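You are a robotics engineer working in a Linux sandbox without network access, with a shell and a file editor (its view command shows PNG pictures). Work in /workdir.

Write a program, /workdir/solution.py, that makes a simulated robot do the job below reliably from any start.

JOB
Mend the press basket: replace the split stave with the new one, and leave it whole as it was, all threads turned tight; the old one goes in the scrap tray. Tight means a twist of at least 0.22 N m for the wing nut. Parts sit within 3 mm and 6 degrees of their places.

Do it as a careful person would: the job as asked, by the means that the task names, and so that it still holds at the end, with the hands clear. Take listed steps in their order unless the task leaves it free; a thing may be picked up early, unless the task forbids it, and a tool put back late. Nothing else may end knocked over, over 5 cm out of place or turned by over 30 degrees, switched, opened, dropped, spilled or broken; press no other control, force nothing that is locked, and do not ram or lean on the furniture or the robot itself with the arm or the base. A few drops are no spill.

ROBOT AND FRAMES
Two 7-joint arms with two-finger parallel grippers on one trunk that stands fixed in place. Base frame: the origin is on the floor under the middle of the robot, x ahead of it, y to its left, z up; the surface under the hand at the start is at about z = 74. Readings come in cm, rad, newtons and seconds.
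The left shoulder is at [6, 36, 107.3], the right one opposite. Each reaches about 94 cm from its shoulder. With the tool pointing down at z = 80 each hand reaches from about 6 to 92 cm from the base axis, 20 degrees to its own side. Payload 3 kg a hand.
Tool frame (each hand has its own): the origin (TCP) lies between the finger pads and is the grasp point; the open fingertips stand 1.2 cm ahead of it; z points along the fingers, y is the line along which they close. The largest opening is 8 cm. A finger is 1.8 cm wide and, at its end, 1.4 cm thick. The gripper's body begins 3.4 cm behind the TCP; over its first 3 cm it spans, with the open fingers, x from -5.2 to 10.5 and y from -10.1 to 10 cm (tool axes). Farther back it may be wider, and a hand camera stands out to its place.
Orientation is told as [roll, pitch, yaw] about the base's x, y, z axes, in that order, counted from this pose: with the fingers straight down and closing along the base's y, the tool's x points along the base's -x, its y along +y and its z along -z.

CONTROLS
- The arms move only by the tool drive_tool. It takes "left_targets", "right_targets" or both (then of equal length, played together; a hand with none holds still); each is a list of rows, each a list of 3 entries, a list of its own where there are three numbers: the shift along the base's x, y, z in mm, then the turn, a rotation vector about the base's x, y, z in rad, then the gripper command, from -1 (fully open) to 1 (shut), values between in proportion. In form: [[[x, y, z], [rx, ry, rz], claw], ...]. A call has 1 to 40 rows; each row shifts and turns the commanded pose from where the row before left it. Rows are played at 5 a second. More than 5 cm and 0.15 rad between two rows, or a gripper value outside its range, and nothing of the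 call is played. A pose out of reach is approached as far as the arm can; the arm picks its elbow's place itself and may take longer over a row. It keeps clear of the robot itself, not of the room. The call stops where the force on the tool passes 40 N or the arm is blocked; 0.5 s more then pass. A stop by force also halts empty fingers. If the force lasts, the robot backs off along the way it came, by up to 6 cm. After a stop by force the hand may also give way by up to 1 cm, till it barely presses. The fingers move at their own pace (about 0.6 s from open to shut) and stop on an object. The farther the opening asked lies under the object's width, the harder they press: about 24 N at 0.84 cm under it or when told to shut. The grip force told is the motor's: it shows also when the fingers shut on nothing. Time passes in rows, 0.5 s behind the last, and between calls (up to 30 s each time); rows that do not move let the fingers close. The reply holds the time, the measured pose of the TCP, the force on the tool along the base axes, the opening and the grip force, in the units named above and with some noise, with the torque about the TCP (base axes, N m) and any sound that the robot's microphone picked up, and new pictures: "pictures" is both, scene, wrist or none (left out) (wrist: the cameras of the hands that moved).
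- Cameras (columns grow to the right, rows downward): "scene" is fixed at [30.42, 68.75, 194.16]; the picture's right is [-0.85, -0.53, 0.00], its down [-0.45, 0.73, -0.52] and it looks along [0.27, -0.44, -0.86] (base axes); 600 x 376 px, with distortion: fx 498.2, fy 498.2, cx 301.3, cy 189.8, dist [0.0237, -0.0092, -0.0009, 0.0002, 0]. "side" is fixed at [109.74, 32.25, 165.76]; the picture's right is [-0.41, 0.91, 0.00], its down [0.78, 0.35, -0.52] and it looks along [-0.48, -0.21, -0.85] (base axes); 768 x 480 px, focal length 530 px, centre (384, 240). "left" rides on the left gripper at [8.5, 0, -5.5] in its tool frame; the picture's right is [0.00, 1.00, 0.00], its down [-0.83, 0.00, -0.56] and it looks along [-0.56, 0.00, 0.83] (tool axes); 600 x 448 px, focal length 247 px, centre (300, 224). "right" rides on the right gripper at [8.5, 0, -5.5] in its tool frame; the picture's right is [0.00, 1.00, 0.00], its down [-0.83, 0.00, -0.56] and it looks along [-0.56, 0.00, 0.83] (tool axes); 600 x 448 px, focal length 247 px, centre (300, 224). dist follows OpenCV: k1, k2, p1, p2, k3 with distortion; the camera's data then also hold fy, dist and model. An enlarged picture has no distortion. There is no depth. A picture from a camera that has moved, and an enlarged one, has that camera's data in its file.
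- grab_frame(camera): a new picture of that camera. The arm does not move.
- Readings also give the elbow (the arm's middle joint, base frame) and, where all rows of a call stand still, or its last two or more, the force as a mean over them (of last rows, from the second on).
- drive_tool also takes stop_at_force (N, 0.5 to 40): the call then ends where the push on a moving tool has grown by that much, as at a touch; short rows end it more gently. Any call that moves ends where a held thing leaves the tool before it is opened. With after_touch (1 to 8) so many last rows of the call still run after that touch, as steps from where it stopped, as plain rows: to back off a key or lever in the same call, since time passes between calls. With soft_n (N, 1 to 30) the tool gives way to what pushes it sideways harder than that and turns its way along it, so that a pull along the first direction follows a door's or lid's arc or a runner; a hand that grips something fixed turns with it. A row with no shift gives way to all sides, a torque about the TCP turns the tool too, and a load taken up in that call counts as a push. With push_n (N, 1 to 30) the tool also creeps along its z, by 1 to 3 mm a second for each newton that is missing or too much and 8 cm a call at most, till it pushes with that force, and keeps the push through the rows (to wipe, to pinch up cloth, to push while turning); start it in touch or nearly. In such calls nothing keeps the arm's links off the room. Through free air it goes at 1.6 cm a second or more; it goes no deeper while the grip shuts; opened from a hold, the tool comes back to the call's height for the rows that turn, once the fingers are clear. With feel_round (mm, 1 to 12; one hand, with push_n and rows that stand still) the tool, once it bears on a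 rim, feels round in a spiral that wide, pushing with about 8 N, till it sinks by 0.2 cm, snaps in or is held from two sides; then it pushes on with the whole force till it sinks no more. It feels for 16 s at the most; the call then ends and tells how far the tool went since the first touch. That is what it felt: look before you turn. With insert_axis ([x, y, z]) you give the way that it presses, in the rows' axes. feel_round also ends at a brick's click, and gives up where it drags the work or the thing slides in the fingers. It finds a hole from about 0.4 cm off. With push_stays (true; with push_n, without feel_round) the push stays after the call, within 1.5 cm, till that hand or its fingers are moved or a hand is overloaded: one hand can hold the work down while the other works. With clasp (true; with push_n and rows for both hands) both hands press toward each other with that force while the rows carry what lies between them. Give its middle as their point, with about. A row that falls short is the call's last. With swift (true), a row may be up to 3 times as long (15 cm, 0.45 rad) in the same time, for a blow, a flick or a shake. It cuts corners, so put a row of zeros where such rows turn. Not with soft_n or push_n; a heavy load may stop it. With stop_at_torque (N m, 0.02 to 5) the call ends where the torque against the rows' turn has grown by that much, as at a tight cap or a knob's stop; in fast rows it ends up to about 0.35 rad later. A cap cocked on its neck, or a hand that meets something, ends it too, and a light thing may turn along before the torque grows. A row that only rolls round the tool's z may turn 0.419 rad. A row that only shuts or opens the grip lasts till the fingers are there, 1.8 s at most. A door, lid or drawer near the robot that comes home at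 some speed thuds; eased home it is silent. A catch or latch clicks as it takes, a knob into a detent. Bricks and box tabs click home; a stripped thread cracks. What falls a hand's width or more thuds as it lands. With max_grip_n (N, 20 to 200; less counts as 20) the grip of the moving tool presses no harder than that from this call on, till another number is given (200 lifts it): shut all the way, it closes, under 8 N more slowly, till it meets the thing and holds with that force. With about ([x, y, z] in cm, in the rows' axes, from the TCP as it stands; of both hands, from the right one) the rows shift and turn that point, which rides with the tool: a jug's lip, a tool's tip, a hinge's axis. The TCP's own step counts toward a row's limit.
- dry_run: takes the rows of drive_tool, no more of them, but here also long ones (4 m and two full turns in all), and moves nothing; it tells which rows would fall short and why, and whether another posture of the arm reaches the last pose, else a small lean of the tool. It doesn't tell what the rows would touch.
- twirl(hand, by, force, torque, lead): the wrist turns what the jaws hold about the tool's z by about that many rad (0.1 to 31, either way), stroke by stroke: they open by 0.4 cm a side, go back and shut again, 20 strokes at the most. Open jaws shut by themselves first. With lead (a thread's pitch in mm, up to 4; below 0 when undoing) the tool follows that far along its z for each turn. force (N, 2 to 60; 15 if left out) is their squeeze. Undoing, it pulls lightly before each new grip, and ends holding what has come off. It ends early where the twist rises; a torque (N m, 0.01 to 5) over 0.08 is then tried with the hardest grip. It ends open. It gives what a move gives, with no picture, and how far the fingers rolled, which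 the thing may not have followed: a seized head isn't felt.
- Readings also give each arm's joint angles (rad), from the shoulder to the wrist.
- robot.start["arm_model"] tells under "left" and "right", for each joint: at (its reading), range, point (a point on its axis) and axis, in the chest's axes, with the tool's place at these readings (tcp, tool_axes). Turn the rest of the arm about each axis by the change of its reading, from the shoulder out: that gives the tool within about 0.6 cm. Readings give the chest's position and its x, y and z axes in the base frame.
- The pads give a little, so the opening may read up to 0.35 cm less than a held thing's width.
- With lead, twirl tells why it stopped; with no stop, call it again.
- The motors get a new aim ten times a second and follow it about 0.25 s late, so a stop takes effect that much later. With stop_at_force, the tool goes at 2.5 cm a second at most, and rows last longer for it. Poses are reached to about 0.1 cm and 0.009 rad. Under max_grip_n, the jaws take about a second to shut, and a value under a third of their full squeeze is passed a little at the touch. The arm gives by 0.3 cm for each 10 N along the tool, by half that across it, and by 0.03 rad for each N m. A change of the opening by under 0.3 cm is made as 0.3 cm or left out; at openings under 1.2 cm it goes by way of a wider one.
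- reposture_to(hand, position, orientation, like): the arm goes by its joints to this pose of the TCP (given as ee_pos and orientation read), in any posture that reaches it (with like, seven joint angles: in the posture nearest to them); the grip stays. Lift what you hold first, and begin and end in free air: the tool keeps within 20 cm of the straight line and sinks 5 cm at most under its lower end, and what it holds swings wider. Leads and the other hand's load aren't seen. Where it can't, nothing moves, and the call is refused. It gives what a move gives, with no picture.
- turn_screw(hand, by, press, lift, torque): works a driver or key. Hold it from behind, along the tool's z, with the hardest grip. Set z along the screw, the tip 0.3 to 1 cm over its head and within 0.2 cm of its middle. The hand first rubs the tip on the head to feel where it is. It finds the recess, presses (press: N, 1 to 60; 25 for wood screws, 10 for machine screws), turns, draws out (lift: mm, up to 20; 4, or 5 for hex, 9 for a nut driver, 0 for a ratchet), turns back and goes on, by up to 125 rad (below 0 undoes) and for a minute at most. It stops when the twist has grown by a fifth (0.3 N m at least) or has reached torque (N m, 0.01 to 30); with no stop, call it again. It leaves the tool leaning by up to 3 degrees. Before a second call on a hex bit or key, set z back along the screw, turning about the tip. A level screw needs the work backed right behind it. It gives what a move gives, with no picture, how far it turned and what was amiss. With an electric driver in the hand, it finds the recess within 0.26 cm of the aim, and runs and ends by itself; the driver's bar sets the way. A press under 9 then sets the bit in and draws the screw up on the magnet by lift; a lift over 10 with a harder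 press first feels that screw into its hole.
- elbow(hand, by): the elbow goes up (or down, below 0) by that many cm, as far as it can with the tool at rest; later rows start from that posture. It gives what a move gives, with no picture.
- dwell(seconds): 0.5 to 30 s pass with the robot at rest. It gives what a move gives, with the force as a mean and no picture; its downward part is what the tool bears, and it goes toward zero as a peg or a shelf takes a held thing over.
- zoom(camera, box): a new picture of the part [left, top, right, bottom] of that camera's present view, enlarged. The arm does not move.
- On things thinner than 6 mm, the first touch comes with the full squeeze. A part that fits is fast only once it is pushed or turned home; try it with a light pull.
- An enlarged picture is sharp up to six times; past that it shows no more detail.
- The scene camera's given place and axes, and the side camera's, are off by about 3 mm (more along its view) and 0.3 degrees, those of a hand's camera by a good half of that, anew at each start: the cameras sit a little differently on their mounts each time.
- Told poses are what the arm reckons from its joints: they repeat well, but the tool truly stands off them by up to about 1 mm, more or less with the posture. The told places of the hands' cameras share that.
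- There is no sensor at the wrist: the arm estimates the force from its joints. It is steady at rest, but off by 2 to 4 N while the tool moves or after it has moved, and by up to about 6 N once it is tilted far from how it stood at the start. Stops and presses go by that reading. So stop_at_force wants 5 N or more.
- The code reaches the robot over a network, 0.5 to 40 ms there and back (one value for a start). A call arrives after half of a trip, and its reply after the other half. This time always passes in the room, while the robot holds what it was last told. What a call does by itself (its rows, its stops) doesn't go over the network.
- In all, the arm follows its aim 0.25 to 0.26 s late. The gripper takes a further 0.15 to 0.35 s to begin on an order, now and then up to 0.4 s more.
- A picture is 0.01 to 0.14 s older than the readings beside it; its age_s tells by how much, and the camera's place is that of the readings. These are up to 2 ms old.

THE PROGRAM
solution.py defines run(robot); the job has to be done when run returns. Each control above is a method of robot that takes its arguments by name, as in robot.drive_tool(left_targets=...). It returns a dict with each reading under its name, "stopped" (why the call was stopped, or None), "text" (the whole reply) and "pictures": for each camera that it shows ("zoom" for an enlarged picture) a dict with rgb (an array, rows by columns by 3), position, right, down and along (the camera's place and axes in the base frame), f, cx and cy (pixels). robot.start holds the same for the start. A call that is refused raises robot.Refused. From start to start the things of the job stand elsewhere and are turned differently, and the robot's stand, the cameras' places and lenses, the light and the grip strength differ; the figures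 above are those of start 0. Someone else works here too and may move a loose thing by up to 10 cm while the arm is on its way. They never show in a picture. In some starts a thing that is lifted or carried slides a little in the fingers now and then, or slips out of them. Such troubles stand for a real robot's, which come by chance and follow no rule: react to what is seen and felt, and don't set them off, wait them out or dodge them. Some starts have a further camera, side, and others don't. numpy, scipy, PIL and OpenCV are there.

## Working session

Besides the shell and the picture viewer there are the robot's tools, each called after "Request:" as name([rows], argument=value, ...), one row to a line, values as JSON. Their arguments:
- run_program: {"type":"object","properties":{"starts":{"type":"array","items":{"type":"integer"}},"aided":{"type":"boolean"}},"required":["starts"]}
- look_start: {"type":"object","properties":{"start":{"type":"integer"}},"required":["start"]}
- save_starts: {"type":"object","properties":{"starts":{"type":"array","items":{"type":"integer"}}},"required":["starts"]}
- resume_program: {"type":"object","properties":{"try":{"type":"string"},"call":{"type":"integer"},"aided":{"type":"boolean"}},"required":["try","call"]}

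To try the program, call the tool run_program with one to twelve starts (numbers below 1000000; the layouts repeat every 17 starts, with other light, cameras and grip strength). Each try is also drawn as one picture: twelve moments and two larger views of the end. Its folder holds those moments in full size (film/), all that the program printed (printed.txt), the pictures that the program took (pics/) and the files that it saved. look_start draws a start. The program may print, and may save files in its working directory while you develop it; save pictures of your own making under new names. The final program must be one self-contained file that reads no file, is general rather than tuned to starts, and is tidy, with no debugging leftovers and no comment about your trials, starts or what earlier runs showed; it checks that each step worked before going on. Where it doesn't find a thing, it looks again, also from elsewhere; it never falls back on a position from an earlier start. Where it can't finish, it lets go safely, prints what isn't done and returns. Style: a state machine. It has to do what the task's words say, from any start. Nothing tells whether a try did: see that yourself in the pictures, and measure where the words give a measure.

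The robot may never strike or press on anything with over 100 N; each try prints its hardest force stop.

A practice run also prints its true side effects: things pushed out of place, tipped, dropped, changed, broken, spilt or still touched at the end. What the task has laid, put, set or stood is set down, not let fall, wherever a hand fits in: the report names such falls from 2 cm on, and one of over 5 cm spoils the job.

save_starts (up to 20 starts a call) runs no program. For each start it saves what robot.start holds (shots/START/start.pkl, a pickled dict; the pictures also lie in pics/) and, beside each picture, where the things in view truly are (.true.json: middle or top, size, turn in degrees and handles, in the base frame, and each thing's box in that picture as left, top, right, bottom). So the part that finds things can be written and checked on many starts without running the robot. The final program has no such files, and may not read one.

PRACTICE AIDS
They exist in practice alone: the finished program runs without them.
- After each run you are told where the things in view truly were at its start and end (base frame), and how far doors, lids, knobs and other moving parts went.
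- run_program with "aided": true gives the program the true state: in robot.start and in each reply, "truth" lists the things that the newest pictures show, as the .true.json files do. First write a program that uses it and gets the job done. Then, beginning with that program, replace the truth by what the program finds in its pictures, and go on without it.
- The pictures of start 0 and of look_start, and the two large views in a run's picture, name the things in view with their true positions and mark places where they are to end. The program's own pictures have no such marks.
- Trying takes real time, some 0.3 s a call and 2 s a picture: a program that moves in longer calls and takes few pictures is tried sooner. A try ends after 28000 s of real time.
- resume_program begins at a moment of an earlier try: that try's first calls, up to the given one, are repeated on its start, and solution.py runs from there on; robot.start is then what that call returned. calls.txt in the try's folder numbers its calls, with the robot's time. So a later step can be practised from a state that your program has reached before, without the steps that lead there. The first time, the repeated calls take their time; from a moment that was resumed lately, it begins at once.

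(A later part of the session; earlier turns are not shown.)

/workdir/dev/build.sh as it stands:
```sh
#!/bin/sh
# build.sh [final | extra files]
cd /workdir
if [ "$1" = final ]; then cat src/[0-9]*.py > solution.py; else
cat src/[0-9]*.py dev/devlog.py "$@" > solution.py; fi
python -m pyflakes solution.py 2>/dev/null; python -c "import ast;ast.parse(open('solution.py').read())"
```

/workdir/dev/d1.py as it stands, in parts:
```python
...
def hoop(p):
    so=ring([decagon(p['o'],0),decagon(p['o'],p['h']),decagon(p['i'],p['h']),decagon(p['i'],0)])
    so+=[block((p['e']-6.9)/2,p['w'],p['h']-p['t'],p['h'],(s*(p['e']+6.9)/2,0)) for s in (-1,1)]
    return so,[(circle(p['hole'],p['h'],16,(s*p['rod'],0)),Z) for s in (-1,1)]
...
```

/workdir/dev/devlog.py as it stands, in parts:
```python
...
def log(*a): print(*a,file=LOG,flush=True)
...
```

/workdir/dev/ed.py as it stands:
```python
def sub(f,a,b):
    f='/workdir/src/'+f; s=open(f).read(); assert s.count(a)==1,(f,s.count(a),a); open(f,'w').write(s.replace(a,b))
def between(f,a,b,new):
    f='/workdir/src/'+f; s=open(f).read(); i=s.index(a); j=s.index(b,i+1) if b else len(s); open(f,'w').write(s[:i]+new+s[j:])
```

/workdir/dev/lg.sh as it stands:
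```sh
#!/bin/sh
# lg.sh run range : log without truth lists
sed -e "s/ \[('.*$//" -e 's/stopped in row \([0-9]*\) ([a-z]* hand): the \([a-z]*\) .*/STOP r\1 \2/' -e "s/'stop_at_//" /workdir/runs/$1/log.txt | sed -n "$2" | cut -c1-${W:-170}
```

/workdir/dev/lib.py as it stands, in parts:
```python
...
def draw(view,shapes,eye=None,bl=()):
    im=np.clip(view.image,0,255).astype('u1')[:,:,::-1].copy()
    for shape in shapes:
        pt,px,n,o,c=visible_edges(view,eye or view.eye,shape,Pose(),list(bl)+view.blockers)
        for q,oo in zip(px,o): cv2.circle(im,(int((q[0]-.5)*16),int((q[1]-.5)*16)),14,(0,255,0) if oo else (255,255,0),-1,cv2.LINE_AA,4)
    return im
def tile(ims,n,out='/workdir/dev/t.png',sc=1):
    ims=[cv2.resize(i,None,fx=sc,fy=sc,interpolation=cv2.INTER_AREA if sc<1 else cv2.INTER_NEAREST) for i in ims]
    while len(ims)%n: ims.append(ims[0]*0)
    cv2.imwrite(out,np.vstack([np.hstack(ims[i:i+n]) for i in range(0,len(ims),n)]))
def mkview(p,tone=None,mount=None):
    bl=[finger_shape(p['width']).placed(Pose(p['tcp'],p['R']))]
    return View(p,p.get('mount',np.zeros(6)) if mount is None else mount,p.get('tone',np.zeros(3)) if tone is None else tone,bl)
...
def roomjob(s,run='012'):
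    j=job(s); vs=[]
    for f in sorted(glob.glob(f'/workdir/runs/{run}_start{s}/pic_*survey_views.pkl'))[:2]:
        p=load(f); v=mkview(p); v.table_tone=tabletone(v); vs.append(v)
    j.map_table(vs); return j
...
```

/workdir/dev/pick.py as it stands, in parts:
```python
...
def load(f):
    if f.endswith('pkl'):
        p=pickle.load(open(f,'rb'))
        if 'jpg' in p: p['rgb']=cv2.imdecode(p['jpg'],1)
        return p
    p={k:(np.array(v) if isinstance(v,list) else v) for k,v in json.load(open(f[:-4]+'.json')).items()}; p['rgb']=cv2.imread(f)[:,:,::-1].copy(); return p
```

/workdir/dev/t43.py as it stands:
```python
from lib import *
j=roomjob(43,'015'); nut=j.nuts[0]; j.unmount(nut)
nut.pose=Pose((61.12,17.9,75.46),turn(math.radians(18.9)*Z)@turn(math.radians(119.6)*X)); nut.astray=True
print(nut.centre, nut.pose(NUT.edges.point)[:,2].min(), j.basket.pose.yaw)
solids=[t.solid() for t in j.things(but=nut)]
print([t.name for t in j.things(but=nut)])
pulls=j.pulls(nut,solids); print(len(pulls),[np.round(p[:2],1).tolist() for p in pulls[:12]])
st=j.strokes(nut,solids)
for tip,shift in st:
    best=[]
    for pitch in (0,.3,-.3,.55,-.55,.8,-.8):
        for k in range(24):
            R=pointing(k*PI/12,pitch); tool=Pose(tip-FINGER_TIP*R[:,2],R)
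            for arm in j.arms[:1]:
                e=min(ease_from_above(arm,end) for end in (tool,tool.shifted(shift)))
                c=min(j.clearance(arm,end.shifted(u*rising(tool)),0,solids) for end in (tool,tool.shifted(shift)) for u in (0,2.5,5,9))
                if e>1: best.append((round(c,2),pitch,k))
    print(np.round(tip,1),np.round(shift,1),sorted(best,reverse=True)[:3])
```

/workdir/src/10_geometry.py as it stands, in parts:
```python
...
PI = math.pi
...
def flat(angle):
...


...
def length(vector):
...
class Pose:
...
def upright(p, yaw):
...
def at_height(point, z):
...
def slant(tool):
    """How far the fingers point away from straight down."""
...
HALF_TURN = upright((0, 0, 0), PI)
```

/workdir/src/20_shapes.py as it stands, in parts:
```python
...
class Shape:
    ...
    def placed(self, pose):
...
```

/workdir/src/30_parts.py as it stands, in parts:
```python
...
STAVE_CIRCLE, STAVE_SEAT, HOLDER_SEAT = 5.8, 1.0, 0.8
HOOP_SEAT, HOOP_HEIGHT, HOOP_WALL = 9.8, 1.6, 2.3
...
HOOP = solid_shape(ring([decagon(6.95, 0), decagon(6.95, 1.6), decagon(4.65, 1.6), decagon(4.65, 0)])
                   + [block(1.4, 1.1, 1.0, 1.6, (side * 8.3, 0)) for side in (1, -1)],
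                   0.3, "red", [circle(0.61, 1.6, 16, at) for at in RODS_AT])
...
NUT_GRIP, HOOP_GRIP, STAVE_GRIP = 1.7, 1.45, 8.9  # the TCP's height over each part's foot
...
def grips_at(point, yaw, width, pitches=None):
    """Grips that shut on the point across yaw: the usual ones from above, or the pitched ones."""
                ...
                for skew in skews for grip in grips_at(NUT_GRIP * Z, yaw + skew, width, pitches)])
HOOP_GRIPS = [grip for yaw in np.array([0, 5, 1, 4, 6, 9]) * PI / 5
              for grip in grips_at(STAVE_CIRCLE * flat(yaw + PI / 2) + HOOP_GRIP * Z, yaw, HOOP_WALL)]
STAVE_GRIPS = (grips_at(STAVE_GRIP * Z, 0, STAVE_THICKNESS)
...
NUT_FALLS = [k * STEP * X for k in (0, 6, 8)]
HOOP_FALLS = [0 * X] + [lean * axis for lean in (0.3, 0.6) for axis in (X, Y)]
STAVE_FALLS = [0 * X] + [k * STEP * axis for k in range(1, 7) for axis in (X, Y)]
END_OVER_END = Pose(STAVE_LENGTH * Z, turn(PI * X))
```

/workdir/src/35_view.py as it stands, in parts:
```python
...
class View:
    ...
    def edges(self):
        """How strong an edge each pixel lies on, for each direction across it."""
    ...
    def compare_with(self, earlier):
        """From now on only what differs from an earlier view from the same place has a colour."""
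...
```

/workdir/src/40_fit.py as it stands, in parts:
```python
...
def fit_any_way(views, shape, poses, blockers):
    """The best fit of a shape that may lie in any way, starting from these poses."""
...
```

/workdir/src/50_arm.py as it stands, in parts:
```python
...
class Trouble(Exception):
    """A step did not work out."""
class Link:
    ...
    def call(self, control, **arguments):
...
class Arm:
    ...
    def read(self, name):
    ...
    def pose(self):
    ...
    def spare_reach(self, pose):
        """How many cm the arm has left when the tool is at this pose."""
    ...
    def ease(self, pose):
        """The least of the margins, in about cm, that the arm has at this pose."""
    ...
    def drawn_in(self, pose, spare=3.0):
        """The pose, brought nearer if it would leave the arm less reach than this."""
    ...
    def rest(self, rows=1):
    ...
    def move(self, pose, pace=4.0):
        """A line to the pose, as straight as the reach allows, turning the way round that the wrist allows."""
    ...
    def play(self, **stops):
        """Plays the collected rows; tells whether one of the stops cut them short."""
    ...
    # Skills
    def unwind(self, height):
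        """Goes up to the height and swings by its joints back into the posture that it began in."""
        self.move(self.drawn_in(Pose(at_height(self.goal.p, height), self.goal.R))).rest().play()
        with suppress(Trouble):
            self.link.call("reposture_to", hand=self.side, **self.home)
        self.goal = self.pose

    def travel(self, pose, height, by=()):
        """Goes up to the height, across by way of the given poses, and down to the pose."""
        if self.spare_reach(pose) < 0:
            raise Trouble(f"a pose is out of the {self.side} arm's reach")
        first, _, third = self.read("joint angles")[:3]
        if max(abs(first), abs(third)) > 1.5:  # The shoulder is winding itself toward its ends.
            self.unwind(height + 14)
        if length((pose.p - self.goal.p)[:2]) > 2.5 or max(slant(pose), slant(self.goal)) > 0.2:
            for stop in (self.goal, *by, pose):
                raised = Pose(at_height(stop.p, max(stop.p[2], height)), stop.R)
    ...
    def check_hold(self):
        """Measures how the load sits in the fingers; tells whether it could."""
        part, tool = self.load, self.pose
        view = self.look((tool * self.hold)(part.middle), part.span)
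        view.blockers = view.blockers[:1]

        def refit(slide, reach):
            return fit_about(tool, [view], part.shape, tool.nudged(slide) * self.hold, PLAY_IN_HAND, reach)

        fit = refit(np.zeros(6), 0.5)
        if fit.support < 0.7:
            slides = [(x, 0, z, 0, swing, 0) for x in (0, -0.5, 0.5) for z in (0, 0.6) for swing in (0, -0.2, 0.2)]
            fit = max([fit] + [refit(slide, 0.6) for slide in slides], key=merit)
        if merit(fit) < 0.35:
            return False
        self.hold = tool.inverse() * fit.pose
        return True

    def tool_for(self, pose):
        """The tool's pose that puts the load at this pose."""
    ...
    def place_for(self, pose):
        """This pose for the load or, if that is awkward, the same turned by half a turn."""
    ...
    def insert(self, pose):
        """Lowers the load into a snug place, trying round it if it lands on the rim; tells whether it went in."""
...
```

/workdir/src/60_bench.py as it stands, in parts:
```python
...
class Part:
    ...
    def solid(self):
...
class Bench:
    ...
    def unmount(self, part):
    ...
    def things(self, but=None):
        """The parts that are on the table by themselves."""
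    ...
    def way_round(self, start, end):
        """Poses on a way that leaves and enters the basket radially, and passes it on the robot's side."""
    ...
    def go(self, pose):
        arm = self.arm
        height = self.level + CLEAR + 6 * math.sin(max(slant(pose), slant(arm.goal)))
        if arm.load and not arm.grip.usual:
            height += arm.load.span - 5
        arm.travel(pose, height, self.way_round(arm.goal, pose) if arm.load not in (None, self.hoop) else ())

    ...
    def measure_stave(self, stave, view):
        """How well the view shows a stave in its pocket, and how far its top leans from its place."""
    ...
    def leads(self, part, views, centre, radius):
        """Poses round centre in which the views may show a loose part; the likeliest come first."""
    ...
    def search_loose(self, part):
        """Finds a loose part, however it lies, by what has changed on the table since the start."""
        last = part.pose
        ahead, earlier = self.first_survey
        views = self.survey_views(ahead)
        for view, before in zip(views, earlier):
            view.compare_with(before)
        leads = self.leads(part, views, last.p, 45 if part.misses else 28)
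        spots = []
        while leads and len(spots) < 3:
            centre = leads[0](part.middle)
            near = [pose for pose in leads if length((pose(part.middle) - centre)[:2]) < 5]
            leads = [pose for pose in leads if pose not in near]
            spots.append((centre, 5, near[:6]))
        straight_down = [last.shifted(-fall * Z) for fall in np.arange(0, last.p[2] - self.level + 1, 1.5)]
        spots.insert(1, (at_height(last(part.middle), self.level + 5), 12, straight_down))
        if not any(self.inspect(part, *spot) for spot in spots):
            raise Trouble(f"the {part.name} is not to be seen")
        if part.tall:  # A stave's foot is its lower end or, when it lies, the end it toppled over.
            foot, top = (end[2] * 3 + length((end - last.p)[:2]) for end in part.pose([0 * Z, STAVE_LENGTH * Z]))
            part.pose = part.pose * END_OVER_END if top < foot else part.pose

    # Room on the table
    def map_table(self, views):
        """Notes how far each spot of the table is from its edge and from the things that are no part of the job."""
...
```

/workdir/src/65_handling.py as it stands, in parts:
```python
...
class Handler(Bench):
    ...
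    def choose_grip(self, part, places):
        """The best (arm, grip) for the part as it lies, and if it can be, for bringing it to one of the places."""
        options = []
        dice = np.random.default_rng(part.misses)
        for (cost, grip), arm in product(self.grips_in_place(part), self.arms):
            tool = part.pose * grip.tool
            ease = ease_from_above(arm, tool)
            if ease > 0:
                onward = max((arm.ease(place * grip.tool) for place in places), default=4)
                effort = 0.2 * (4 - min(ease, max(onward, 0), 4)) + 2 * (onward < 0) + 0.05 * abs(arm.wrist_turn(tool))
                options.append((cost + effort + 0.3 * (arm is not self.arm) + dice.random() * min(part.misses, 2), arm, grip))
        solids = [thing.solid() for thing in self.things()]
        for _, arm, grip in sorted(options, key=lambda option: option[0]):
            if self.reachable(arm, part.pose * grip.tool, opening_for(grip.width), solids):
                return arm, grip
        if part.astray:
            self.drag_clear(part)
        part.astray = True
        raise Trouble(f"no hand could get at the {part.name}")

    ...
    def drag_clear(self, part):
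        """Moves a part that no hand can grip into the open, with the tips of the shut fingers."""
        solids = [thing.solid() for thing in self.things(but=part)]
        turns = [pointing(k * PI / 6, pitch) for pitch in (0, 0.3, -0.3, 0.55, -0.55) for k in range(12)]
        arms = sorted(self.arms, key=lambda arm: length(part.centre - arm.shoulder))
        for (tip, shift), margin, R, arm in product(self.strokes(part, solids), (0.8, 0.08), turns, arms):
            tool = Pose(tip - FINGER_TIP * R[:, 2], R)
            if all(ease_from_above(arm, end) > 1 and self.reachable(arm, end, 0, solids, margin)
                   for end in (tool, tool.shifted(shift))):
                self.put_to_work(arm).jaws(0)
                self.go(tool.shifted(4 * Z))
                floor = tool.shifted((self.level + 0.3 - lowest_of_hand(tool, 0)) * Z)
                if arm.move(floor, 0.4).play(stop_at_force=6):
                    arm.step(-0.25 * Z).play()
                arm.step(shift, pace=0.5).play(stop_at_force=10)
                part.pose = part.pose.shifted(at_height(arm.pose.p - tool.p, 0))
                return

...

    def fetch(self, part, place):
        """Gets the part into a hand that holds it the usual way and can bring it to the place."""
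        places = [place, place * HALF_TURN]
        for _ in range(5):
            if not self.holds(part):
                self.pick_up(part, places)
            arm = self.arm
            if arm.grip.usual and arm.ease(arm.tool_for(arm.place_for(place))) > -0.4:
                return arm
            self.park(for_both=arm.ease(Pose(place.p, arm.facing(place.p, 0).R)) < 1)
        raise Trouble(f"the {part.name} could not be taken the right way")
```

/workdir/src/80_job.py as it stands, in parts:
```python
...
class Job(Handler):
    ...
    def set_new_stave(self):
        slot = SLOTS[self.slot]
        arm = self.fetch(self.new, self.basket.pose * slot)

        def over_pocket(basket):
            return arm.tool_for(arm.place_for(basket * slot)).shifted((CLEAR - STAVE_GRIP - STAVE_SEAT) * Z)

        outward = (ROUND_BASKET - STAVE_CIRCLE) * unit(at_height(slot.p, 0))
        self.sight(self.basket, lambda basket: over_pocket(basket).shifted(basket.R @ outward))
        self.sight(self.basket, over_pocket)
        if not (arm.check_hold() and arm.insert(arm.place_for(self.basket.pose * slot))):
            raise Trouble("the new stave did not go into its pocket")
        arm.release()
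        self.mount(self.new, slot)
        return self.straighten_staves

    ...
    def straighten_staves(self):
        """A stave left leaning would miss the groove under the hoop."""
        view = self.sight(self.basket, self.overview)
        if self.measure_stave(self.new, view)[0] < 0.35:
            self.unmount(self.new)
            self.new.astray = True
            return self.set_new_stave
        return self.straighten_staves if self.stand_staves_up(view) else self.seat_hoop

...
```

```bash
cd /workdir && n=$(grep -n "== set_new_stave" runs/015_start35/log.txt | head -1 | cut -d: -f1); W=200 dev/lg.sh 015_start35 "$n,+75p" | grep -v "fit_shape\|best_fit"; grep "measure_stave" runs/015_start35/log.txt | sed -n '13,45p' | awk '{printf "%s %s | ", $3,$4}'
```

```text
== set_new_stave
== pick_up new stave
      -> choose_grip [right; grip([0.0, 0.0, 8.9] yaw -0.0 tilt 180.0 w1.2 usual True)]  0.1s
#239 r t 515.5 [53.05, 23.32, 89.29] [0.005, -0.003, 1.387] F [0.8, -0.3, 0.8] T -0.04 w 4.21 q [0.4, 1.0, 0.8, -0.2]   
#240 look still_there f 596
      -> still_there True  0.1s
#241 r t 516.7 [53.02, 23.04, 89.23] [-0.004, -0.004, 1.379] F [0.8, -0.2, 0.7] T -0.07 w 3.42 q [0.4, 1.0, 0.8, -0.2]   
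#242 r t 519.6 [53.05, 23.03, 83.73] [-0.004, -0.004, 1.379] F [0.1, 0.9, 2.2] T -0.02 w 3.42 q [0.4, 1.1, 0.7, -0.2] {force': 9}  
#243 r t 521.1 [53.05, 23.04, 83.75] [-0.004, -0.004, 1.379] F [0.2, 1.2, 2.4] T -0.03 w 1.18 q [0.4, 1.1, 0.7, -0.2]   
#244 r t 523.0 [53.03, 23.04, 86.37] [-0.004, -0.004, 1.379] F [1.1, -0.7, 1.0] T -0.01 w 1.2 q [0.4, 1.1, 0.7, -0.2] {force': 12}  
#245 r t 523.9 [53.01, 23.04, 88.31] [-0.004, -0.004, 1.379] F [-0.9, 0.3, 1.5] T 0.09 w 1.2 q [0.4, 1.0, 0.8, -0.2]   
#246 look check_hold f 436
      fit_about refit [53.02, 22.94, 79.42] yaw -100.7 tilt 0.1 sup 0.86 n 82  0.0s
      -> check_hold True ([0.13, 0.01, 8.89], [0.01, 0.007, 3.137]) 0.0s
#247 r t 528.3 [31.05, -3.19, 90.53] [-0.005, -0.003, 2.003] F [1.0, -0.2, 0.2] T 0.07 w 1.2 q [-0.9, 0.4, 1.7, -0.6]   
#248 look sight f 247
#249 r t 529.9 [30.99, -3.2, 104.59] [-0.005, -0.003, 2.003] F [0.8, -0.8, -0.8] T 0.03 w 1.2 q [-1.1, 0.7, 2.2, -0.6]   
#250 r t 534.0 [52.67, -19.39, 109.15] [0.002, -0.002, 0.0] F [2.3, 0.8, 0.1] T 0.04 w 1.2 q [0.2, -0.2, 0.1, 0.3] {'hand': 'right', 'position': [52.69, -19.44, 109.1], 'orientation': [0.0, 0.0, 0.0],
#251 r t 537.9 [38.61, 0.83, 91.87] [-0.024, -0.002, 2.004] F [-0.1, 3.0, 29.4] T -0.06 w 1.2 q [0.5, 0.1, 0.3, -1.1]   
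!! set_new_stave the right arm fell short of its pose
== recover
#252 r t 538.6 [38.59, 0.83, 91.87] [-0.024, -0.002, 2.004] F [-0.3, 3.2, 29.7] T -0.04 w 1.2 q [0.5, 0.1, 0.3, -1.1]   
== set_new_stave
#253 r t 540.1 [30.82, -3.59, 89.12] [0.012, -0.012, 1.999] F [0.2, 0.3, 1.0] T -0.03 w 1.2 q [0.6, -0.1, 0.4, -1.1]   
!! set_new_stave the right arm fell short of its pose
== recover
#254 r t 541.2 [30.8, -3.62, 91.53] [0.012, -0.012, 1.999] F [0.2, -0.9, -0.3] T -0.09 w 1.2 q [0.6, -0.1, 0.4, -1.2]   
== park
      -> free_spot [46.0, -35.0, 74.02] yaw 0.0 tilt 0.0  0.0s
      -> choose_place [46.0, -35.0, 74.02] yaw -120.0 tilt 0.0  0.1s
#255 r t 544.2 [46.04, -34.96, 86.89] [-0.003, -0.005, 1.047] F [0.7, 0.6, 0.3] T -0.03 w 1.2 q [0.1, -0.0, -0.0, -1.0]   
#256 look check_hold f 432
      fit_about refit [45.63, -35.81, 78.2] yaw -121.4 tilt 4.0 sup 0.49 n 80  0.0s
      fit_about refit [45.62, -35.82, 78.23] yaw -121.5 tilt 3.9 sup 0.49 n 81  0.0s
      fit_about refit [46.2, -34.94, 78.17] yaw -120.3 tilt 3.1 sup 0.45 n 78  0.0s
      fit_about refit [45.49, -35.96, 78.56] yaw -120.4 tilt 5.8 sup 0.50 n 79  0.0s
      fit_about refit [45.73, -35.65, 77.84] yaw -120.6 tilt 2.6 sup 0.50 n 78  0.0s
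      fit_about refit [46.05, -35.19, 77.7] yaw -120.6 tilt 1.7 sup 0.45 n 78  0.0s
      fit_about refit [44.7, -37.1, 78.06] yaw -120.3 tilt 14.2 sup 0.54 n 76  0.0s
      fit_about refit [45.54, -35.91, 78.42] yaw -120.8 tilt 5.8 sup 0.47 n 81  0.0s
      fit_about refit [46.42, -34.69, 78.18] yaw -120.9 tilt 3.5 sup 0.41 n 76  0.0s
      fit_about refit [45.48, -35.98, 78.58] yaw -120.1 tilt 6.6 sup 0.46 n 77  0.0s
      fit_about refit [45.73, -35.67, 77.84] yaw -120.6 tilt 3.6 sup 0.45 n 77  0.0s
      fit_about refit [46.47, -34.58, 77.88] yaw -119.5 tilt 4.7 sup 0.40 n 77  0.0s
      fit_about refit [45.66, -35.69, 77.77] yaw -119.0 tilt 8.3 sup 0.39 n 81  0.0s
      fit_about refit [45.63, -35.8, 78.2] yaw -121.4 tilt 3.1 sup 0.50 n 81  0.0s
      fit_about refit [46.22, -34.96, 78.09] yaw -121.4 tilt 4.5 sup 0.40 n 84  0.0s
      fit_about refit [44.93, -36.77, 78.41] yaw -121.3 tilt 11.3 sup 0.52 n 83  0.0s
      fit_about refit [45.81, -35.54, 77.58] yaw -120.7 tilt 0.8 sup 0.47 n 81  0.0s
      fit_about refit [45.93, -35.39, 77.47] yaw -121.4 tilt 2.0 sup 0.40 n 82  0.0s
      fit_about refit [44.77, -37.02, 77.92] yaw -121.5 tilt 12.9 sup 0.49 n 82  0.0s
      -> check_hold True ([2.56, 0.11, 8.82], [-0.394, -0.018, -3.111]) 0.2s
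#257 r t 545.3 [46.14, -34.69, 86.91] [-0.011, -0.253, 1.054] F [0.4, 0.6, 0.9] T 0.12 w 1.2 q [0.1, -0.0, -0.1, -1.6]   
#258 r t 547.0 [46.16, -34.74, 83.99] [-0.01, -0.251, 1.052] F [-0.4, 1.2, 0.6] T 0.08 w 1.2 q [0.1, 0.1, -0.0, -1.8] {force': 8}  
#259 r t 549.1 [46.19, -34.73, 82.52] [-0.01, -0.251, 1.052] F [0.4, 0.5, 2.1] T 0.0 w 1.2 q [0.1, 0.1, -0.0, -1.9] {force': 6}  
      -> lower -0.7  0.0s
!! park the new stave did not come down where it should
!! recover the new stave did not come down where it should
== recover
#260 r t 550.6 [46.08, -34.76, 86.97] [-0.008, -0.251, 1.052] F [-0.6, -0.2, 0.8] T -0.12 w 1.2 q [0.1, -0.0, -0.1, -1.6]   
== set_new_stave
#261 r t 553.9 [30.92, -2.86, 90.81] [-0.01, -0.255, 2.014] F [1.0, 1.3, -0.3] T 0.09 w 1.2 q [0.6, -0.1, 0.3, -1.6]   
#262 look sight f 247
#263 r t 555.7 [38.45, 0.51, 90.83] [-0.014, -0.247, 2.016] F [1.8, 0.1, 0.5] T 0.06 w 1.2 q [0.5, 0.1, 0.3, -1.6]   
#264 look sight f 247
#265 look check_hold f 412
      fit_about refit [38.71, 0.15, 81.82] yaw -63.4 tilt 1.1 sup 0.56 n 73  0.0s
      fit_about refit [38.71, 0.09, 81.9] yaw -62.4 tilt 1.2 sup 0.58 n 73  0.0s
[0.65; 1.07] | [0.7; 0.27] | [0.55; 0.32] | [0.65; 1.07] | [0.82; 0.02] | [0.79; 0.03] | [0.91; 0.02] | [0.95; 0.02] | [0.92; 0.07] | [0.91; 0.03] | [0.89; 0.05] | [0.57; 0.95] | [0.55; 1.04] | [0.7; 0.63] | [0.57; 0.95] | [0.81; 0.01] | [0.85; 0.02] | [0.9; 0.03] | [0.94; 0.02] | [0.92; 0.08] | [0.9; 0.02] | [0.81; 0.05] | [0.63; 0.97] | [0.56; 0.97] | [0.63; 0.54] | [0.63; 0.97] | [0.8; 0.02] | [0.83; 0.03] | [0.9; 0.02] | [0.91; 0.02] | [0.94; 0.07] | [0.9; 0.03] | [0.8; 0.11] | 
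```

```bash
cd /workdir && for d in runs/015_start*; do echo -n "$d: "; grep -- "-> measure_stave" $d/log.txt | head -12 | awk '{printf "%s%s ", $3,$4}'; echo; done | cut -c1-220; echo; grep -h -- "-> check_hold" runs/015_start*/log.txt runs/014*/log.txt 2>/dev/null | python -c "
import sys,re,numpy as np
v=[]
for l in sys.stdin:
    m=re.findall(r'\[([^\]]*)\]',l)
    if len(m)>=2: v.append([float(x) for x in m[1].split(',')])
v=np.array(v); t=np.hypot(v[:,0],v[:,1]); print(len(t),np.round(np.sort(t),2).tolist())"
```

```text
runs/015_start34: [0.84;0.02] [0.9;0.05] [0.87;0.02] [0.9;0.03] [0.9;0.05] [0.8;0.05] [0.85;0.03] [0.88;0.02] [0.87;0.03] [0.95;0.02] [0.88;0.03] [0.88;0.03] 
runs/015_start35: [0.48;0.04] [0.63;1.07] [0.71;0.25] [0.41;0.18] [0.63;1.07] [0.81;0.01] [0.84;0.03] [0.91;0.02] [0.93;0.01] [0.91;0.07] [0.89;0.03] [0.92;0.06] 
runs/015_start36: [0.49;0.01] [0.76;0.07] [0.8;0.02] [0.85;0.04] [0.76;0.07] [0.84;0.02] [0.93;0.04] [0.93;0.04] [0.91;0.06] [0.83;0.01] [0.8;0.02] [0.73;0.04] 
runs/015_start37: [0.61;0.01] [0.87;0.02] [0.76;0.02] [0.92;0.02] [0.87;0.02] [0.85;0.02] [0.84;0.03] [0.96;0.02] [0.95;0.06] [0.96;0.07] [0.9;0.02] [0.91;0.02] 
runs/015_start38: [0.92;0.03] [0.92;0.05] [0.94;0.03] [0.93;0.01] [0.92;0.05] [0.87;0.01] [0.94;0.01] [0.95;0.02] [0.94;0.02] [0.87;0.04] [0.94;0.01] [0.91;0.02] 
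runs/015_start39: [0.71;0.02] [0.87;0.06] [0.88;0.02] [0.97;0.03] [0.93;0.02] [0.83;0.04] [0.91;0.01] [0.86;0.02] [0.87;0.03] [0.87;0.06] [0.88;0.03] [0.86;0.01] 
runs/015_start40: [0.61;0.02] [0.89;0.05] [0.86;0.01] [0.87;0.03] [0.94;0.02] [0.94;0.03] [0.92;0.01] [0.91;0.01] [0.88;0.04] [0.89;0.05] [0.8;0.03] [0.87;0.04] 
runs/015_start41: [0.58;0.02] [0.7;0.06] [0.9;0.01] [0.85;0.04] [0.7;0.06] [0.78;0.02] [0.8;0.03] [0.86;0.04] [0.94;0.02] [0.92;0.02] [0.96;0.03] [0.93;0.03] 
runs/015_start43: 
runs/015_start46: [0.58;0.01] [0.93;0.06] [0.89;0.01] [0.97;0.02] [0.97;0.03] [0.92;0.02] [0.96;0.02] [0.92;0.02] [0.85;0.01] [0.93;0.06] [0.84;0.03] [0.92;0.04] 
runs/015_start49: [0.57;0.02] [0.83;0.05] [0.91;0.02] [0.84;0.03] [0.83;0.05] [0.8;0.02] [0.94;0.01] [0.86;0.04] [0.93;0.05] [0.95;0.04] [0.86;0.04] [0.84;0.01] 
runs/015_start50: [0.59;0.02] [0.89;0.04] [0.91;0.01] [0.83;0.03] [0.89;0.04] [0.85;0.03] [0.91;0.02] [0.95;0.01] [0.98;0.02] [0.96;0.07] [0.92;0.03] [0.94;0.02] 

175 [0.0, 0.0, 0.0, 0.0, 0.0, 0.0, 0.0, 0.0, 0.0, 0.0, 0.0, 0.0, 0.0, 0.0, 0.0, 0.0, 0.0, 0.0, 0.0, 0.0, 0.0, 0.0, 0.0, 0.0, 0.0, 0.0, 0.0, 0.0, 0.0, 0.0, 0.0, 0.0, 0.0, 0.0, 0.0, 0.0, 0.0, 0.0, 0.0, 0.0, 0.0, 0.01, 0.01, 0.01, 0.01, 0.01, 0.01, 0.01, 0.01, 0.01, 0.01, 0.01, 0.01, 0.01, 0.01, 0.01, 0.01, 0.01, 0.01, 0.01, 0.01, 0.01, 0.01, 0.01, 0.01, 0.01, 0.01, 0.01, 0.01, 0.01, 0.01, 0.01, 0.01, 0.01, 0.01, 0.01, 0.01, 0.01, 0.01, 0.01, 0.01, 0.01, 0.01, 0.01, 0.01, 0.01, 0.01, 0.01, 0.01, 0.01, 0.01, 0.01, 0.01, 0.01, 0.01, 0.01, 0.01, 0.01, 0.01, 0.01, 0.01, 0.01, 0.01, 0.01, 0.01, 0.01, 0.01, 0.01, 0.01, 0.01, 0.01, 0.01, 0.01, 0.01, 0.01, 0.01, 0.01, 0.02, 0.02, 0.02, 0.02, 0.02, 0.02, 0.02, 0.02, 0.02, 0.02, 0.02, 0.02, 0.02, 0.02, 0.02, 0.03, 0.03, 0.03, 0.03, 0.03, 0.04, 0.19, 0.39, 0.54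, 0.54, 0.77, 0.78, 0.85, 0.87, 0.87, 0.88, 0.88, 0.98, 1.1, 1.69, 1.69, 1.69, 1.7, 1.71, 1.71, 1.71, 1.71, 1.71, 1.71, 1.71, 1.71, 1.72, 1.72, 1.72, 1.72, 1.72, 1.72, 1.72, 1.72, 1.73, 1.73, 1.73, 1.74]
```

```bash
cd /workdir && python - <<'E'
import sys; sys.path.insert(0,'dev')
from ed import *
sub('src/50_arm.py','''    def unwind(self, height):
        """Goes up to the height and swings by its joints back into the posture that it began in."""
        self.move(self.drawn_in(Pose(at_height(self.goal.p, height), self.goal.R))).rest().play()
        with suppress(Trouble):
            self.link.call("reposture_to", hand=self.side, **self.home)
        self.goal = self.pose

    def travel(self, pose, height, by=()):
        """Goes up to the height, across by way of the given poses, and down to the pose."""
        if self.spare_reach(pose) < 0:
            raise Trouble(f"a pose is out of the {self.side} arm's reach")
        first, _, third = self.read("joint angles")[:3]
        if max(abs(first), abs(third)) > 1.5:  # The shoulder is winding itself toward its ends.
            self.unwind(height + 14)
        if length(''','''    def unwind(self, height):
        """If the shoulder has wound itself toward its ends, rises and swings back into the posture that it began in."""
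        first, _, third = self.read("joint angles")[:3]
        if max(abs(first), abs(third)) > (2.3 if self.load else 1.5):
            self.move(self.drawn_in(Pose(at_height(self.goal.p, height), self.goal.R))).rest().play()
            with suppress(Trouble):
                self.link.call("reposture_to", hand=self.side, **self.home)
            self.goal = self.pose

    def travel(self, pose, height, route=None):
        """Goes up to the height, across by way of the poses that route(start, end) gives, and down to the pose."""
        if self.spare_reach(pose) < 0:
            raise Trouble(f"a pose is out of the {self.side} arm's reach")
        self.unwind(height + 14)
        by = route(self.goal, pose) if route else []
        if length(''')
sub('src/60_bench.py',"self.way_round(arm.goal, pose) if arm.load not in (None, self.hoop) else ())","None if arm.load in (None, self.hoop) else self.way_round)")
sub('src/65_handling.py',"for pitch in (0, 0.3, -0.3, 0.55, -0.55) for k in range(12)]","for pitch in (0, 0.3, -0.3, 0.55, -0.55, 0.8, -0.8, 1.0, -1.0) for k in range(12)]")
sub('src/30_parts.py','''HOOP_GRIPS = [grip for yaw in np.array([0, 5, 1, 4, 6, 9]) * PI / 5
              for grip in grips_at(STAVE_CIRCLE * flat(yaw + PI / 2) + HOOP_GRIP * Z, yaw, HOOP_WALL)]''','''HOOP_GRIPS = [grip for pitches in (None, (-3, -2, 2, 3)) for yaw in np.array([0, 5, 1, 4, 6, 9]) * PI / 5
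              for grip in grips_at(STAVE_CIRCLE * flat(yaw + PI / 2) + HOOP_GRIP * Z, yaw, HOOP_WALL, pitches)]''')
sub('src/30_parts.py',"for lean in (0.3, 0.6) for axis","for lean in (0.3, 0.6, 0.9, 1.2) for axis")
E
cd dev; python t43.py | tail -3; cat > t41.py <<'E'
from lib import *
j=roomjob(41,'015')
for n in j.nuts: j.unmount(n)
j.unmount(j.hoop); j.new.pose=None
j.nuts[0].pose=upright((70.1,29.8,74),0); j.nuts[1].pose=upright((48.1,-7.1,74),0)
fs=sorted(glob.glob('/workdir/runs/015_start41/pic_*.pkl'),key=lambda f:int(os.path.basename(f).split('_')[1]))
num=lambda f:int(os.path.basename(f).split('_')[1])
import re
L=open('/workdir/runs/015_start41/log.txt').read().split('\n')
n0=int(re.match(r'#(\d+)',L[460]).group(1)); 
print([l for l in L[440:460] if 'fit_shape sight' in l])
j.basket.pose=upright((61.98,10.2,74.03),j.basket.pose.yaw)
after=[f for f in fs if num(f)>n0]
first=[load(f) for f in fs if 'survey_views' in f][:2]
sv=[load(f) for f in after if 'survey_views' in f][:2]
views=[mkview(p) for p in sv]
for v,p in zip(views,first): v.compare_with(mkview(p))
t0=time.time(); leads=j.leads(j.hoop,views,np.array([66,22,84.]),28); print(time.time()-t0)
for l in leads[:6]: print(np.round(l(j.hoop.middle),1),round(math.degrees(l.tilt)))
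iv=[mkview(load(f)) for f in after if 'inspect' in f or 'turned' in f][:3]
t0=time.time()
c=leads[0](j.hoop.middle)
tries=[l for l in leads if length((l(j.hoop.middle)-c)[:2])<5][:6]+j.leads(j.hoop,iv,c,5)[:8]
fit=fit_any_way(iv,HOOP,tries,[o.solid() for o in j.things(but=j.hoop)]); print(time.time()-t0)
print(np.round(fit.pose(j.hoop.middle),2),math.degrees(fit.pose.tilt),fit.support,fit.count,fit.pose(HOOP.edges.point)[:,2].min(),np.round(fit.pose.R,2))
tile([draw(v,[HOOP.placed(fit.pose)],bl=[j.basket.solid()]) for v in iv],3,sc=0.7)
j.hoop.pose=fit.pose; j.hoop.astray=True; j.drag_clear=lambda p:None
arm,g=j.choose_grip(j.hoop,[]); T=j.hoop.pose*g.tool; print(arm.side,g.usual,np.round(T.p,1),slant(T),np.round(g.tool.p,2),slant(g.tool))
E
python t41.py
```

```text
[65.7 16.9 74.7] [-5.  0.  0.] [(np.float64(-0.84), 0.8, 11), (np.float64(-1.32), -0.3, 22), (np.float64(-1.39), -0.3, 17)]
[61.5 16.9 76.3] [-8.  0.  0.] [(np.float64(0.65), 0.8, 11), (np.float64(0.32), 0.8, 10), (np.float64(-0.33), 0.8, 12)]
[61.5 16.9 76.3] [-7.7  2.1  0. ] [(np.float64(0.65), 0.8, 11), (np.float64(0.32), 0.8, 10), (np.float64(-0.33), 0.8, 12)]
[]
4.421823740005493
[68.1 25.3 78.8] 34
[68.7 26.9 77. ] 18
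[68.4 26.9 77.2] 24
[67.6 20.9 79. ] 36
[65.5 20.4 79.7] 39
[68.3 25.4 79.2] 36
4.6535868644714355
[65.52 19.76 78.85] 45.41622901839206 0.2507918065763896 1419 73.16004904843726 [[-0.55 -0.63  0.55]
 [ 0.83 -0.32  0.46]
 [-0.11  0.7   0.7 ]]
left True [64.8 15.7 83. ] 0.7926627302107336 [-3.41  4.69  1.45] 0.0Traceback (most recent call last):
  File "<stdin>", line 3, in <module>
  File "/workdir/dev/ed.py", line 2, in sub
    f='/workdir/src/'+f; s=open(f).read(); assert s.count(a)==1,(f,s.count(a),a); open(f,'w').write(s.replace(a,b))
                           ~~~~^^^
FileNotFoundError: [Errno 2] No such file or directory: '/workdir/src/src/50_arm.py'
```

```bash
cd /workdir && python - <<'E'
import sys; sys.path.insert(0,'dev')
from ed import *
sub('50_arm.py','''    def unwind(self, height):
        """Goes up to the height and swings by its joints back into the posture that it began in."""
        self.move(self.drawn_in(Pose(at_height(self.goal.p, height), self.goal.R))).rest().play()
        with suppress(Trouble):
            self.link.call("reposture_to", hand=self.side, **self.home)
        self.goal = self.pose

    def travel(self, pose, height, by=()):
        """Goes up to the height, across by way of the given poses, and down to the pose."""
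        if self.spare_reach(pose) < 0:
            raise Trouble(f"a pose is out of the {self.side} arm's reach")
        first, _, third = self.read("joint angles")[:3]
        if max(abs(first), abs(third)) > 1.5:  # The shoulder is winding itself toward its ends.
            self.unwind(height + 14)
        if length(''','''    def unwind(self, height):
        """If the shoulder has wound itself toward its ends, rises and swings back into the posture that it began in."""
        first, _, third = self.read("joint angles")[:3]
        if max(abs(first), abs(third)) > (2.3 if self.load else 1.5):
            self.move(self.drawn_in(Pose(at_height(self.goal.p, height), self.goal.R))).rest().play()
            with suppress(Trouble):
                self.link.call("reposture_to", hand=self.side, **self.home)
            self.goal = self.pose

    def travel(self, pose, height, route=None):
        """Goes up to the height, across by way of the poses that route(start, end) gives, and down to the pose."""
        if self.spare_reach(pose) < 0:
            raise Trouble(f"a pose is out of the {self.side} arm's reach")
        self.unwind(height + 14)
        by = route(self.goal, pose) if route else []
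        if length(''')
sub('60_bench.py',"self.way_round(arm.goal, pose) if arm.load not in (None, self.hoop) else ())","None if arm.load in (None, self.hoop) else self.way_round)")
sub('65_handling.py',"for pitch in (0, 0.3, -0.3, 0.55, -0.55) for k in range(12)]","for pitch in (0, 0.3, -0.3, 0.55, -0.55, 0.8, -0.8, 1.0, -1.0) for k in range(12)]")
sub('30_parts.py','''HOOP_GRIPS = [grip for yaw in np.array([0, 5, 1, 4, 6, 9]) * PI / 5
              for grip in grips_at(STAVE_CIRCLE * flat(yaw + PI / 2) + HOOP_GRIP * Z, yaw, HOOP_WALL)]''','''HOOP_GRIPS = [grip for pitches in (None, (-3, -2, 2, 3)) for yaw in np.array([0, 5, 1, 4, 6, 9]) * PI / 5
              for grip in grips_at(STAVE_CIRCLE * flat(yaw + PI / 2) + HOOP_GRIP * Z, yaw, HOOP_WALL, pitches)]''')
sub('30_parts.py',"for lean in (0.3, 0.6) for axis","for lean in (0.3, 0.6, 0.9, 1.2) for axis")
E
cd dev; python t41.py
```

```text
[]
7.927122592926025
[65.3 21.7 81.4] 63
[63.9 22.  83.3] 66
[65.6 20.7 80.5] 69
[64.1 20.7 82.8] 68
[66.5 20.3 79.6] 56
[67.7 22.1 79.7] 51
7.239788293838501
[65.82 21.   80.92] 64.72250225852268 0.9218585231098493 1539 74.01459835638163 [[-0.43 -0.48  0.76]
 [ 0.88 -0.01  0.48]
 [-0.22  0.88  0.43]]
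left False [62.6 24.2 84.9] 0.7705562954624501 [3.33 5.   1.6 ] 0.5235987755982991
```

View /workdir/dev/t.png

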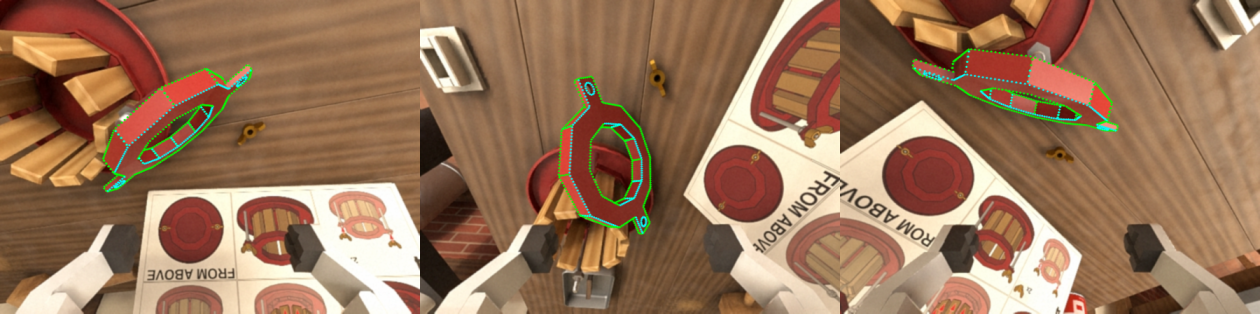

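```bash
cd /workdir && python - <<'E'
import sys; sys.path.insert(0,'dev')
from ed import *
sub('50_arm.py',"for swing in (0, -0.2, 0.2)]","for swing in np.arange(-3, 4) * 0.2]")
sub('65_handling.py','''                onward = max((arm.ease(place * grip.tool) for place in places), default=4)
                effort = 0.2 * (4 - min(ease, max(onward, 0), 4))''','''                onward = max((min(arm.ease(place * grip.tool), 2 if k else 4) for k, place in enumerate(places)), default=4)
                effort = 0.2 * (4 - min(ease, max(onward, 0)))''')
sub('65_handling.py','''"""The best (arm, grip) for the part as it lies, and if it can be, for bringing it to one of the places."""''','''"""The best (arm, grip) for the part as it lies and, if it can be, for bringing it to the first place or another."""''')
sub('65_handling.py','''    def fetch(self, part, place):
        """Gets the part into a hand that holds it the usual way and can bring it to the place."""
''','''    def can_fit(self, place):
        """Whether the hand holds its load the usual way and can bring it to the place."""
        arm = self.arm
        tool = arm.tool_for(arm.place_for(place))
        return arm.grip.usual and slant(tool) < 0.15 and arm.ease(tool) > -0.4

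    def fetch(self, part, place):
        """Gets the part into a hand that can fit it at the place, taking it anew as often as needed."""
''')
sub('65_handling.py',"if arm.grip.usual and arm.ease(arm.tool_for(arm.place_for(place))) > -0.4:","if self.can_fit(place):")
sub('60_bench.py','''            part.pose = part.pose * END_OVER_END if top < foot else part.pose
''','''            part.pose = part.pose * END_OVER_END if top < foot else part.pose
        if part.pose.R[:, 0] @ last.R[:, 0] < 0:
            part.pose = part.pose * HALF_TURN
''')
sub('80_job.py','''        if not (arm.check_hold() and arm.insert(arm.place_for(self.basket.pose * slot))):''','''        pocket = self.basket.pose * slot
        if not (arm.check_hold() and self.can_fit(pocket) and arm.insert(arm.place_for(pocket))):''')
sub('80_job.py','''        if self.measure_stave(self.new, view)[0] < 0.35:
''','''        support, lean = self.measure_stave(self.new, view)
        self.new.misses += lean > 0.3
        if support < 0.35 or self.new.misses > 2:
''')
E
cat src/10_geometry.py; cat dev/fk.sh
```

```text
import math
from collections import Counter, namedtuple
from contextlib import suppress
from functools import cached_property, lru_cache
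from itertools import product, repeat

import cv2
import numpy as np
from scipy import ndimage
from scipy.spatial import ConvexHull
from scipy.spatial.transform import Rotation

# --------------------------------------------------------------------------------------
# Poses (cm, rad)
# --------------------------------------------------------------------------------------
PI = math.pi
X, Y, Z = np.eye(3)
TOOL_DOWN = np.diag([-1.0, 1.0, -1.0])


def turn(vector):
    return Rotation.from_rotvec(np.asarray(vector, float)).as_matrix()


def turn_vector(matrix):
    return Rotation.from_matrix(matrix).as_rotvec()


def wrap(angle, period=2 * PI):
    return (angle + period / 2) % period - period / 2


def flat(angle):
    return np.array([math.cos(angle), math.sin(angle), 0.0])


def bearing(vector):
    return math.atan2(vector[1], vector[0])


def length(vector):
    return float(np.linalg.norm(vector))


def unit(vector):
    return vector / max(length(vector), 1e-9)


def pointing(yaw, pitch=0.0):
    """Tool axes with the fingers down; a positive pitch swings the camera to look down."""
    return turn(yaw * Z) @ turn(pitch * Y) @ TOOL_DOWN


class Pose:
    def __init__(self, p=(0, 0, 0), R=None):
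        self.p = np.array(p, float)
        self.R = np.eye(3) if R is None else np.array(R, float)

    def __mul__(self, other):
        return Pose(self(other.p), self.R @ other.R)

    def __call__(self, points):
        return np.asarray(points, float) @ self.R.T + self.p

    def inverse(self):
        return Pose(-self.R.T @ self.p, self.R.T)

    def shifted(self, shift):
        return Pose(self.p + shift, self.R)

    def nudged(self, step):
        """Shifted along and turned about its own axes."""
        return self * Pose(step[:3], turn(step[3:]))

    @property
    def yaw(self):
        return bearing(self.R[:, 0])

    @property
    def tilt(self):
        return math.acos(float(np.clip(self.R[2, 2], -1, 1)))


def upright(p, yaw):
    return Pose(p, turn(yaw * Z))


def at_height(point, z):
    return np.array([point[0], point[1], z], float)


def slant(tool):
    """How far the fingers point away from straight down."""
    return PI - tool.tilt


def rising(tool):
    """The steepest way up that slides a thing out from between the jaws."""
    return unit(Z - tool.R[2, 1] * tool.R[:, 1])


HALF_TURN = upright((0, 0, 0), PI)


#!/bin/sh
# lines of "layout seed opts" on stdin
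xargs -P2 -L1 sh -c 'python /workdir/dev/fake.py "$@" 2>&1 | cut -c1-200 | uniq | tail -${N:-8}' _
```

```bash
cd /workdir && dev/build.sh && N=6 dev/fk.sh <<'E'
1 1
4 2 slip=hoop:2:up,new:1:y
9 3 slip=nut0:1:x,old:1:y move=hoop
12 4 jitter=1 move=nut1,tray
6 5 slip=new:1:hug,nut1:2:up
7 6 slip=hoop:1:up move=holder
E
```

```text
CONTACT fingers on hoop 18
RESULT 1 1 {} OK sim 586 real 40
CONTACT fingers on hoop 20
set_new_stave: the new stave slipped out of the fingers
set_new_stave: no hand could get at the new stave
CONTACT fingers on table 342
seat_hoop: the hoop slipped out of the fingers
RESULT 4 2 {'slip': 'hoop:2:up,new:1:y'} OK sim 683 real 100
park_nut: the wing nut slipped out of the fingers
CONTACT fingers on table 224
scrap_stave: the split stave slipped out of the fingers
CONTACT fingers on table 320
CONTACT fingers on tray 334
RESULT 9 3 {'slip': 'nut0:1:x,old:1:y', 'move': 'hoop'} OK sim 643 real 81
CONTACT fingers on hoop 19
RESULT 12 4 {'jitter': '1', 'move': 'nut1,tray'} OK sim 589 real 46
CONTACT fingers on hoop 20
park_hoop: the hoop slipped out of the fingers
RESULT 7 6 {'slip': 'hoop:1:up', 'move': 'holder'} OK sim 593 real 73
set_new_stave: no hand could get at the new stave
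CONTACT fingers on new 377
set_new_stave: no hand could get at the new stave
CONTACT fingers on table 451
perch_nut: the wing nut slipped out of the fingers
RESULT 6 5 {'slip': 'new:1:hug,nut1:2:up'} OK sim 803 real 159
```

```bash
cd /workdir && rm -rf old/src_v5 && cp -r src old/src_v5 && dev/build.sh && grep -c INJECT solution.py; df -h /workdir | tail -1
```

```text
0
/dev/vda        252G  4.4G   77G   6% /
```

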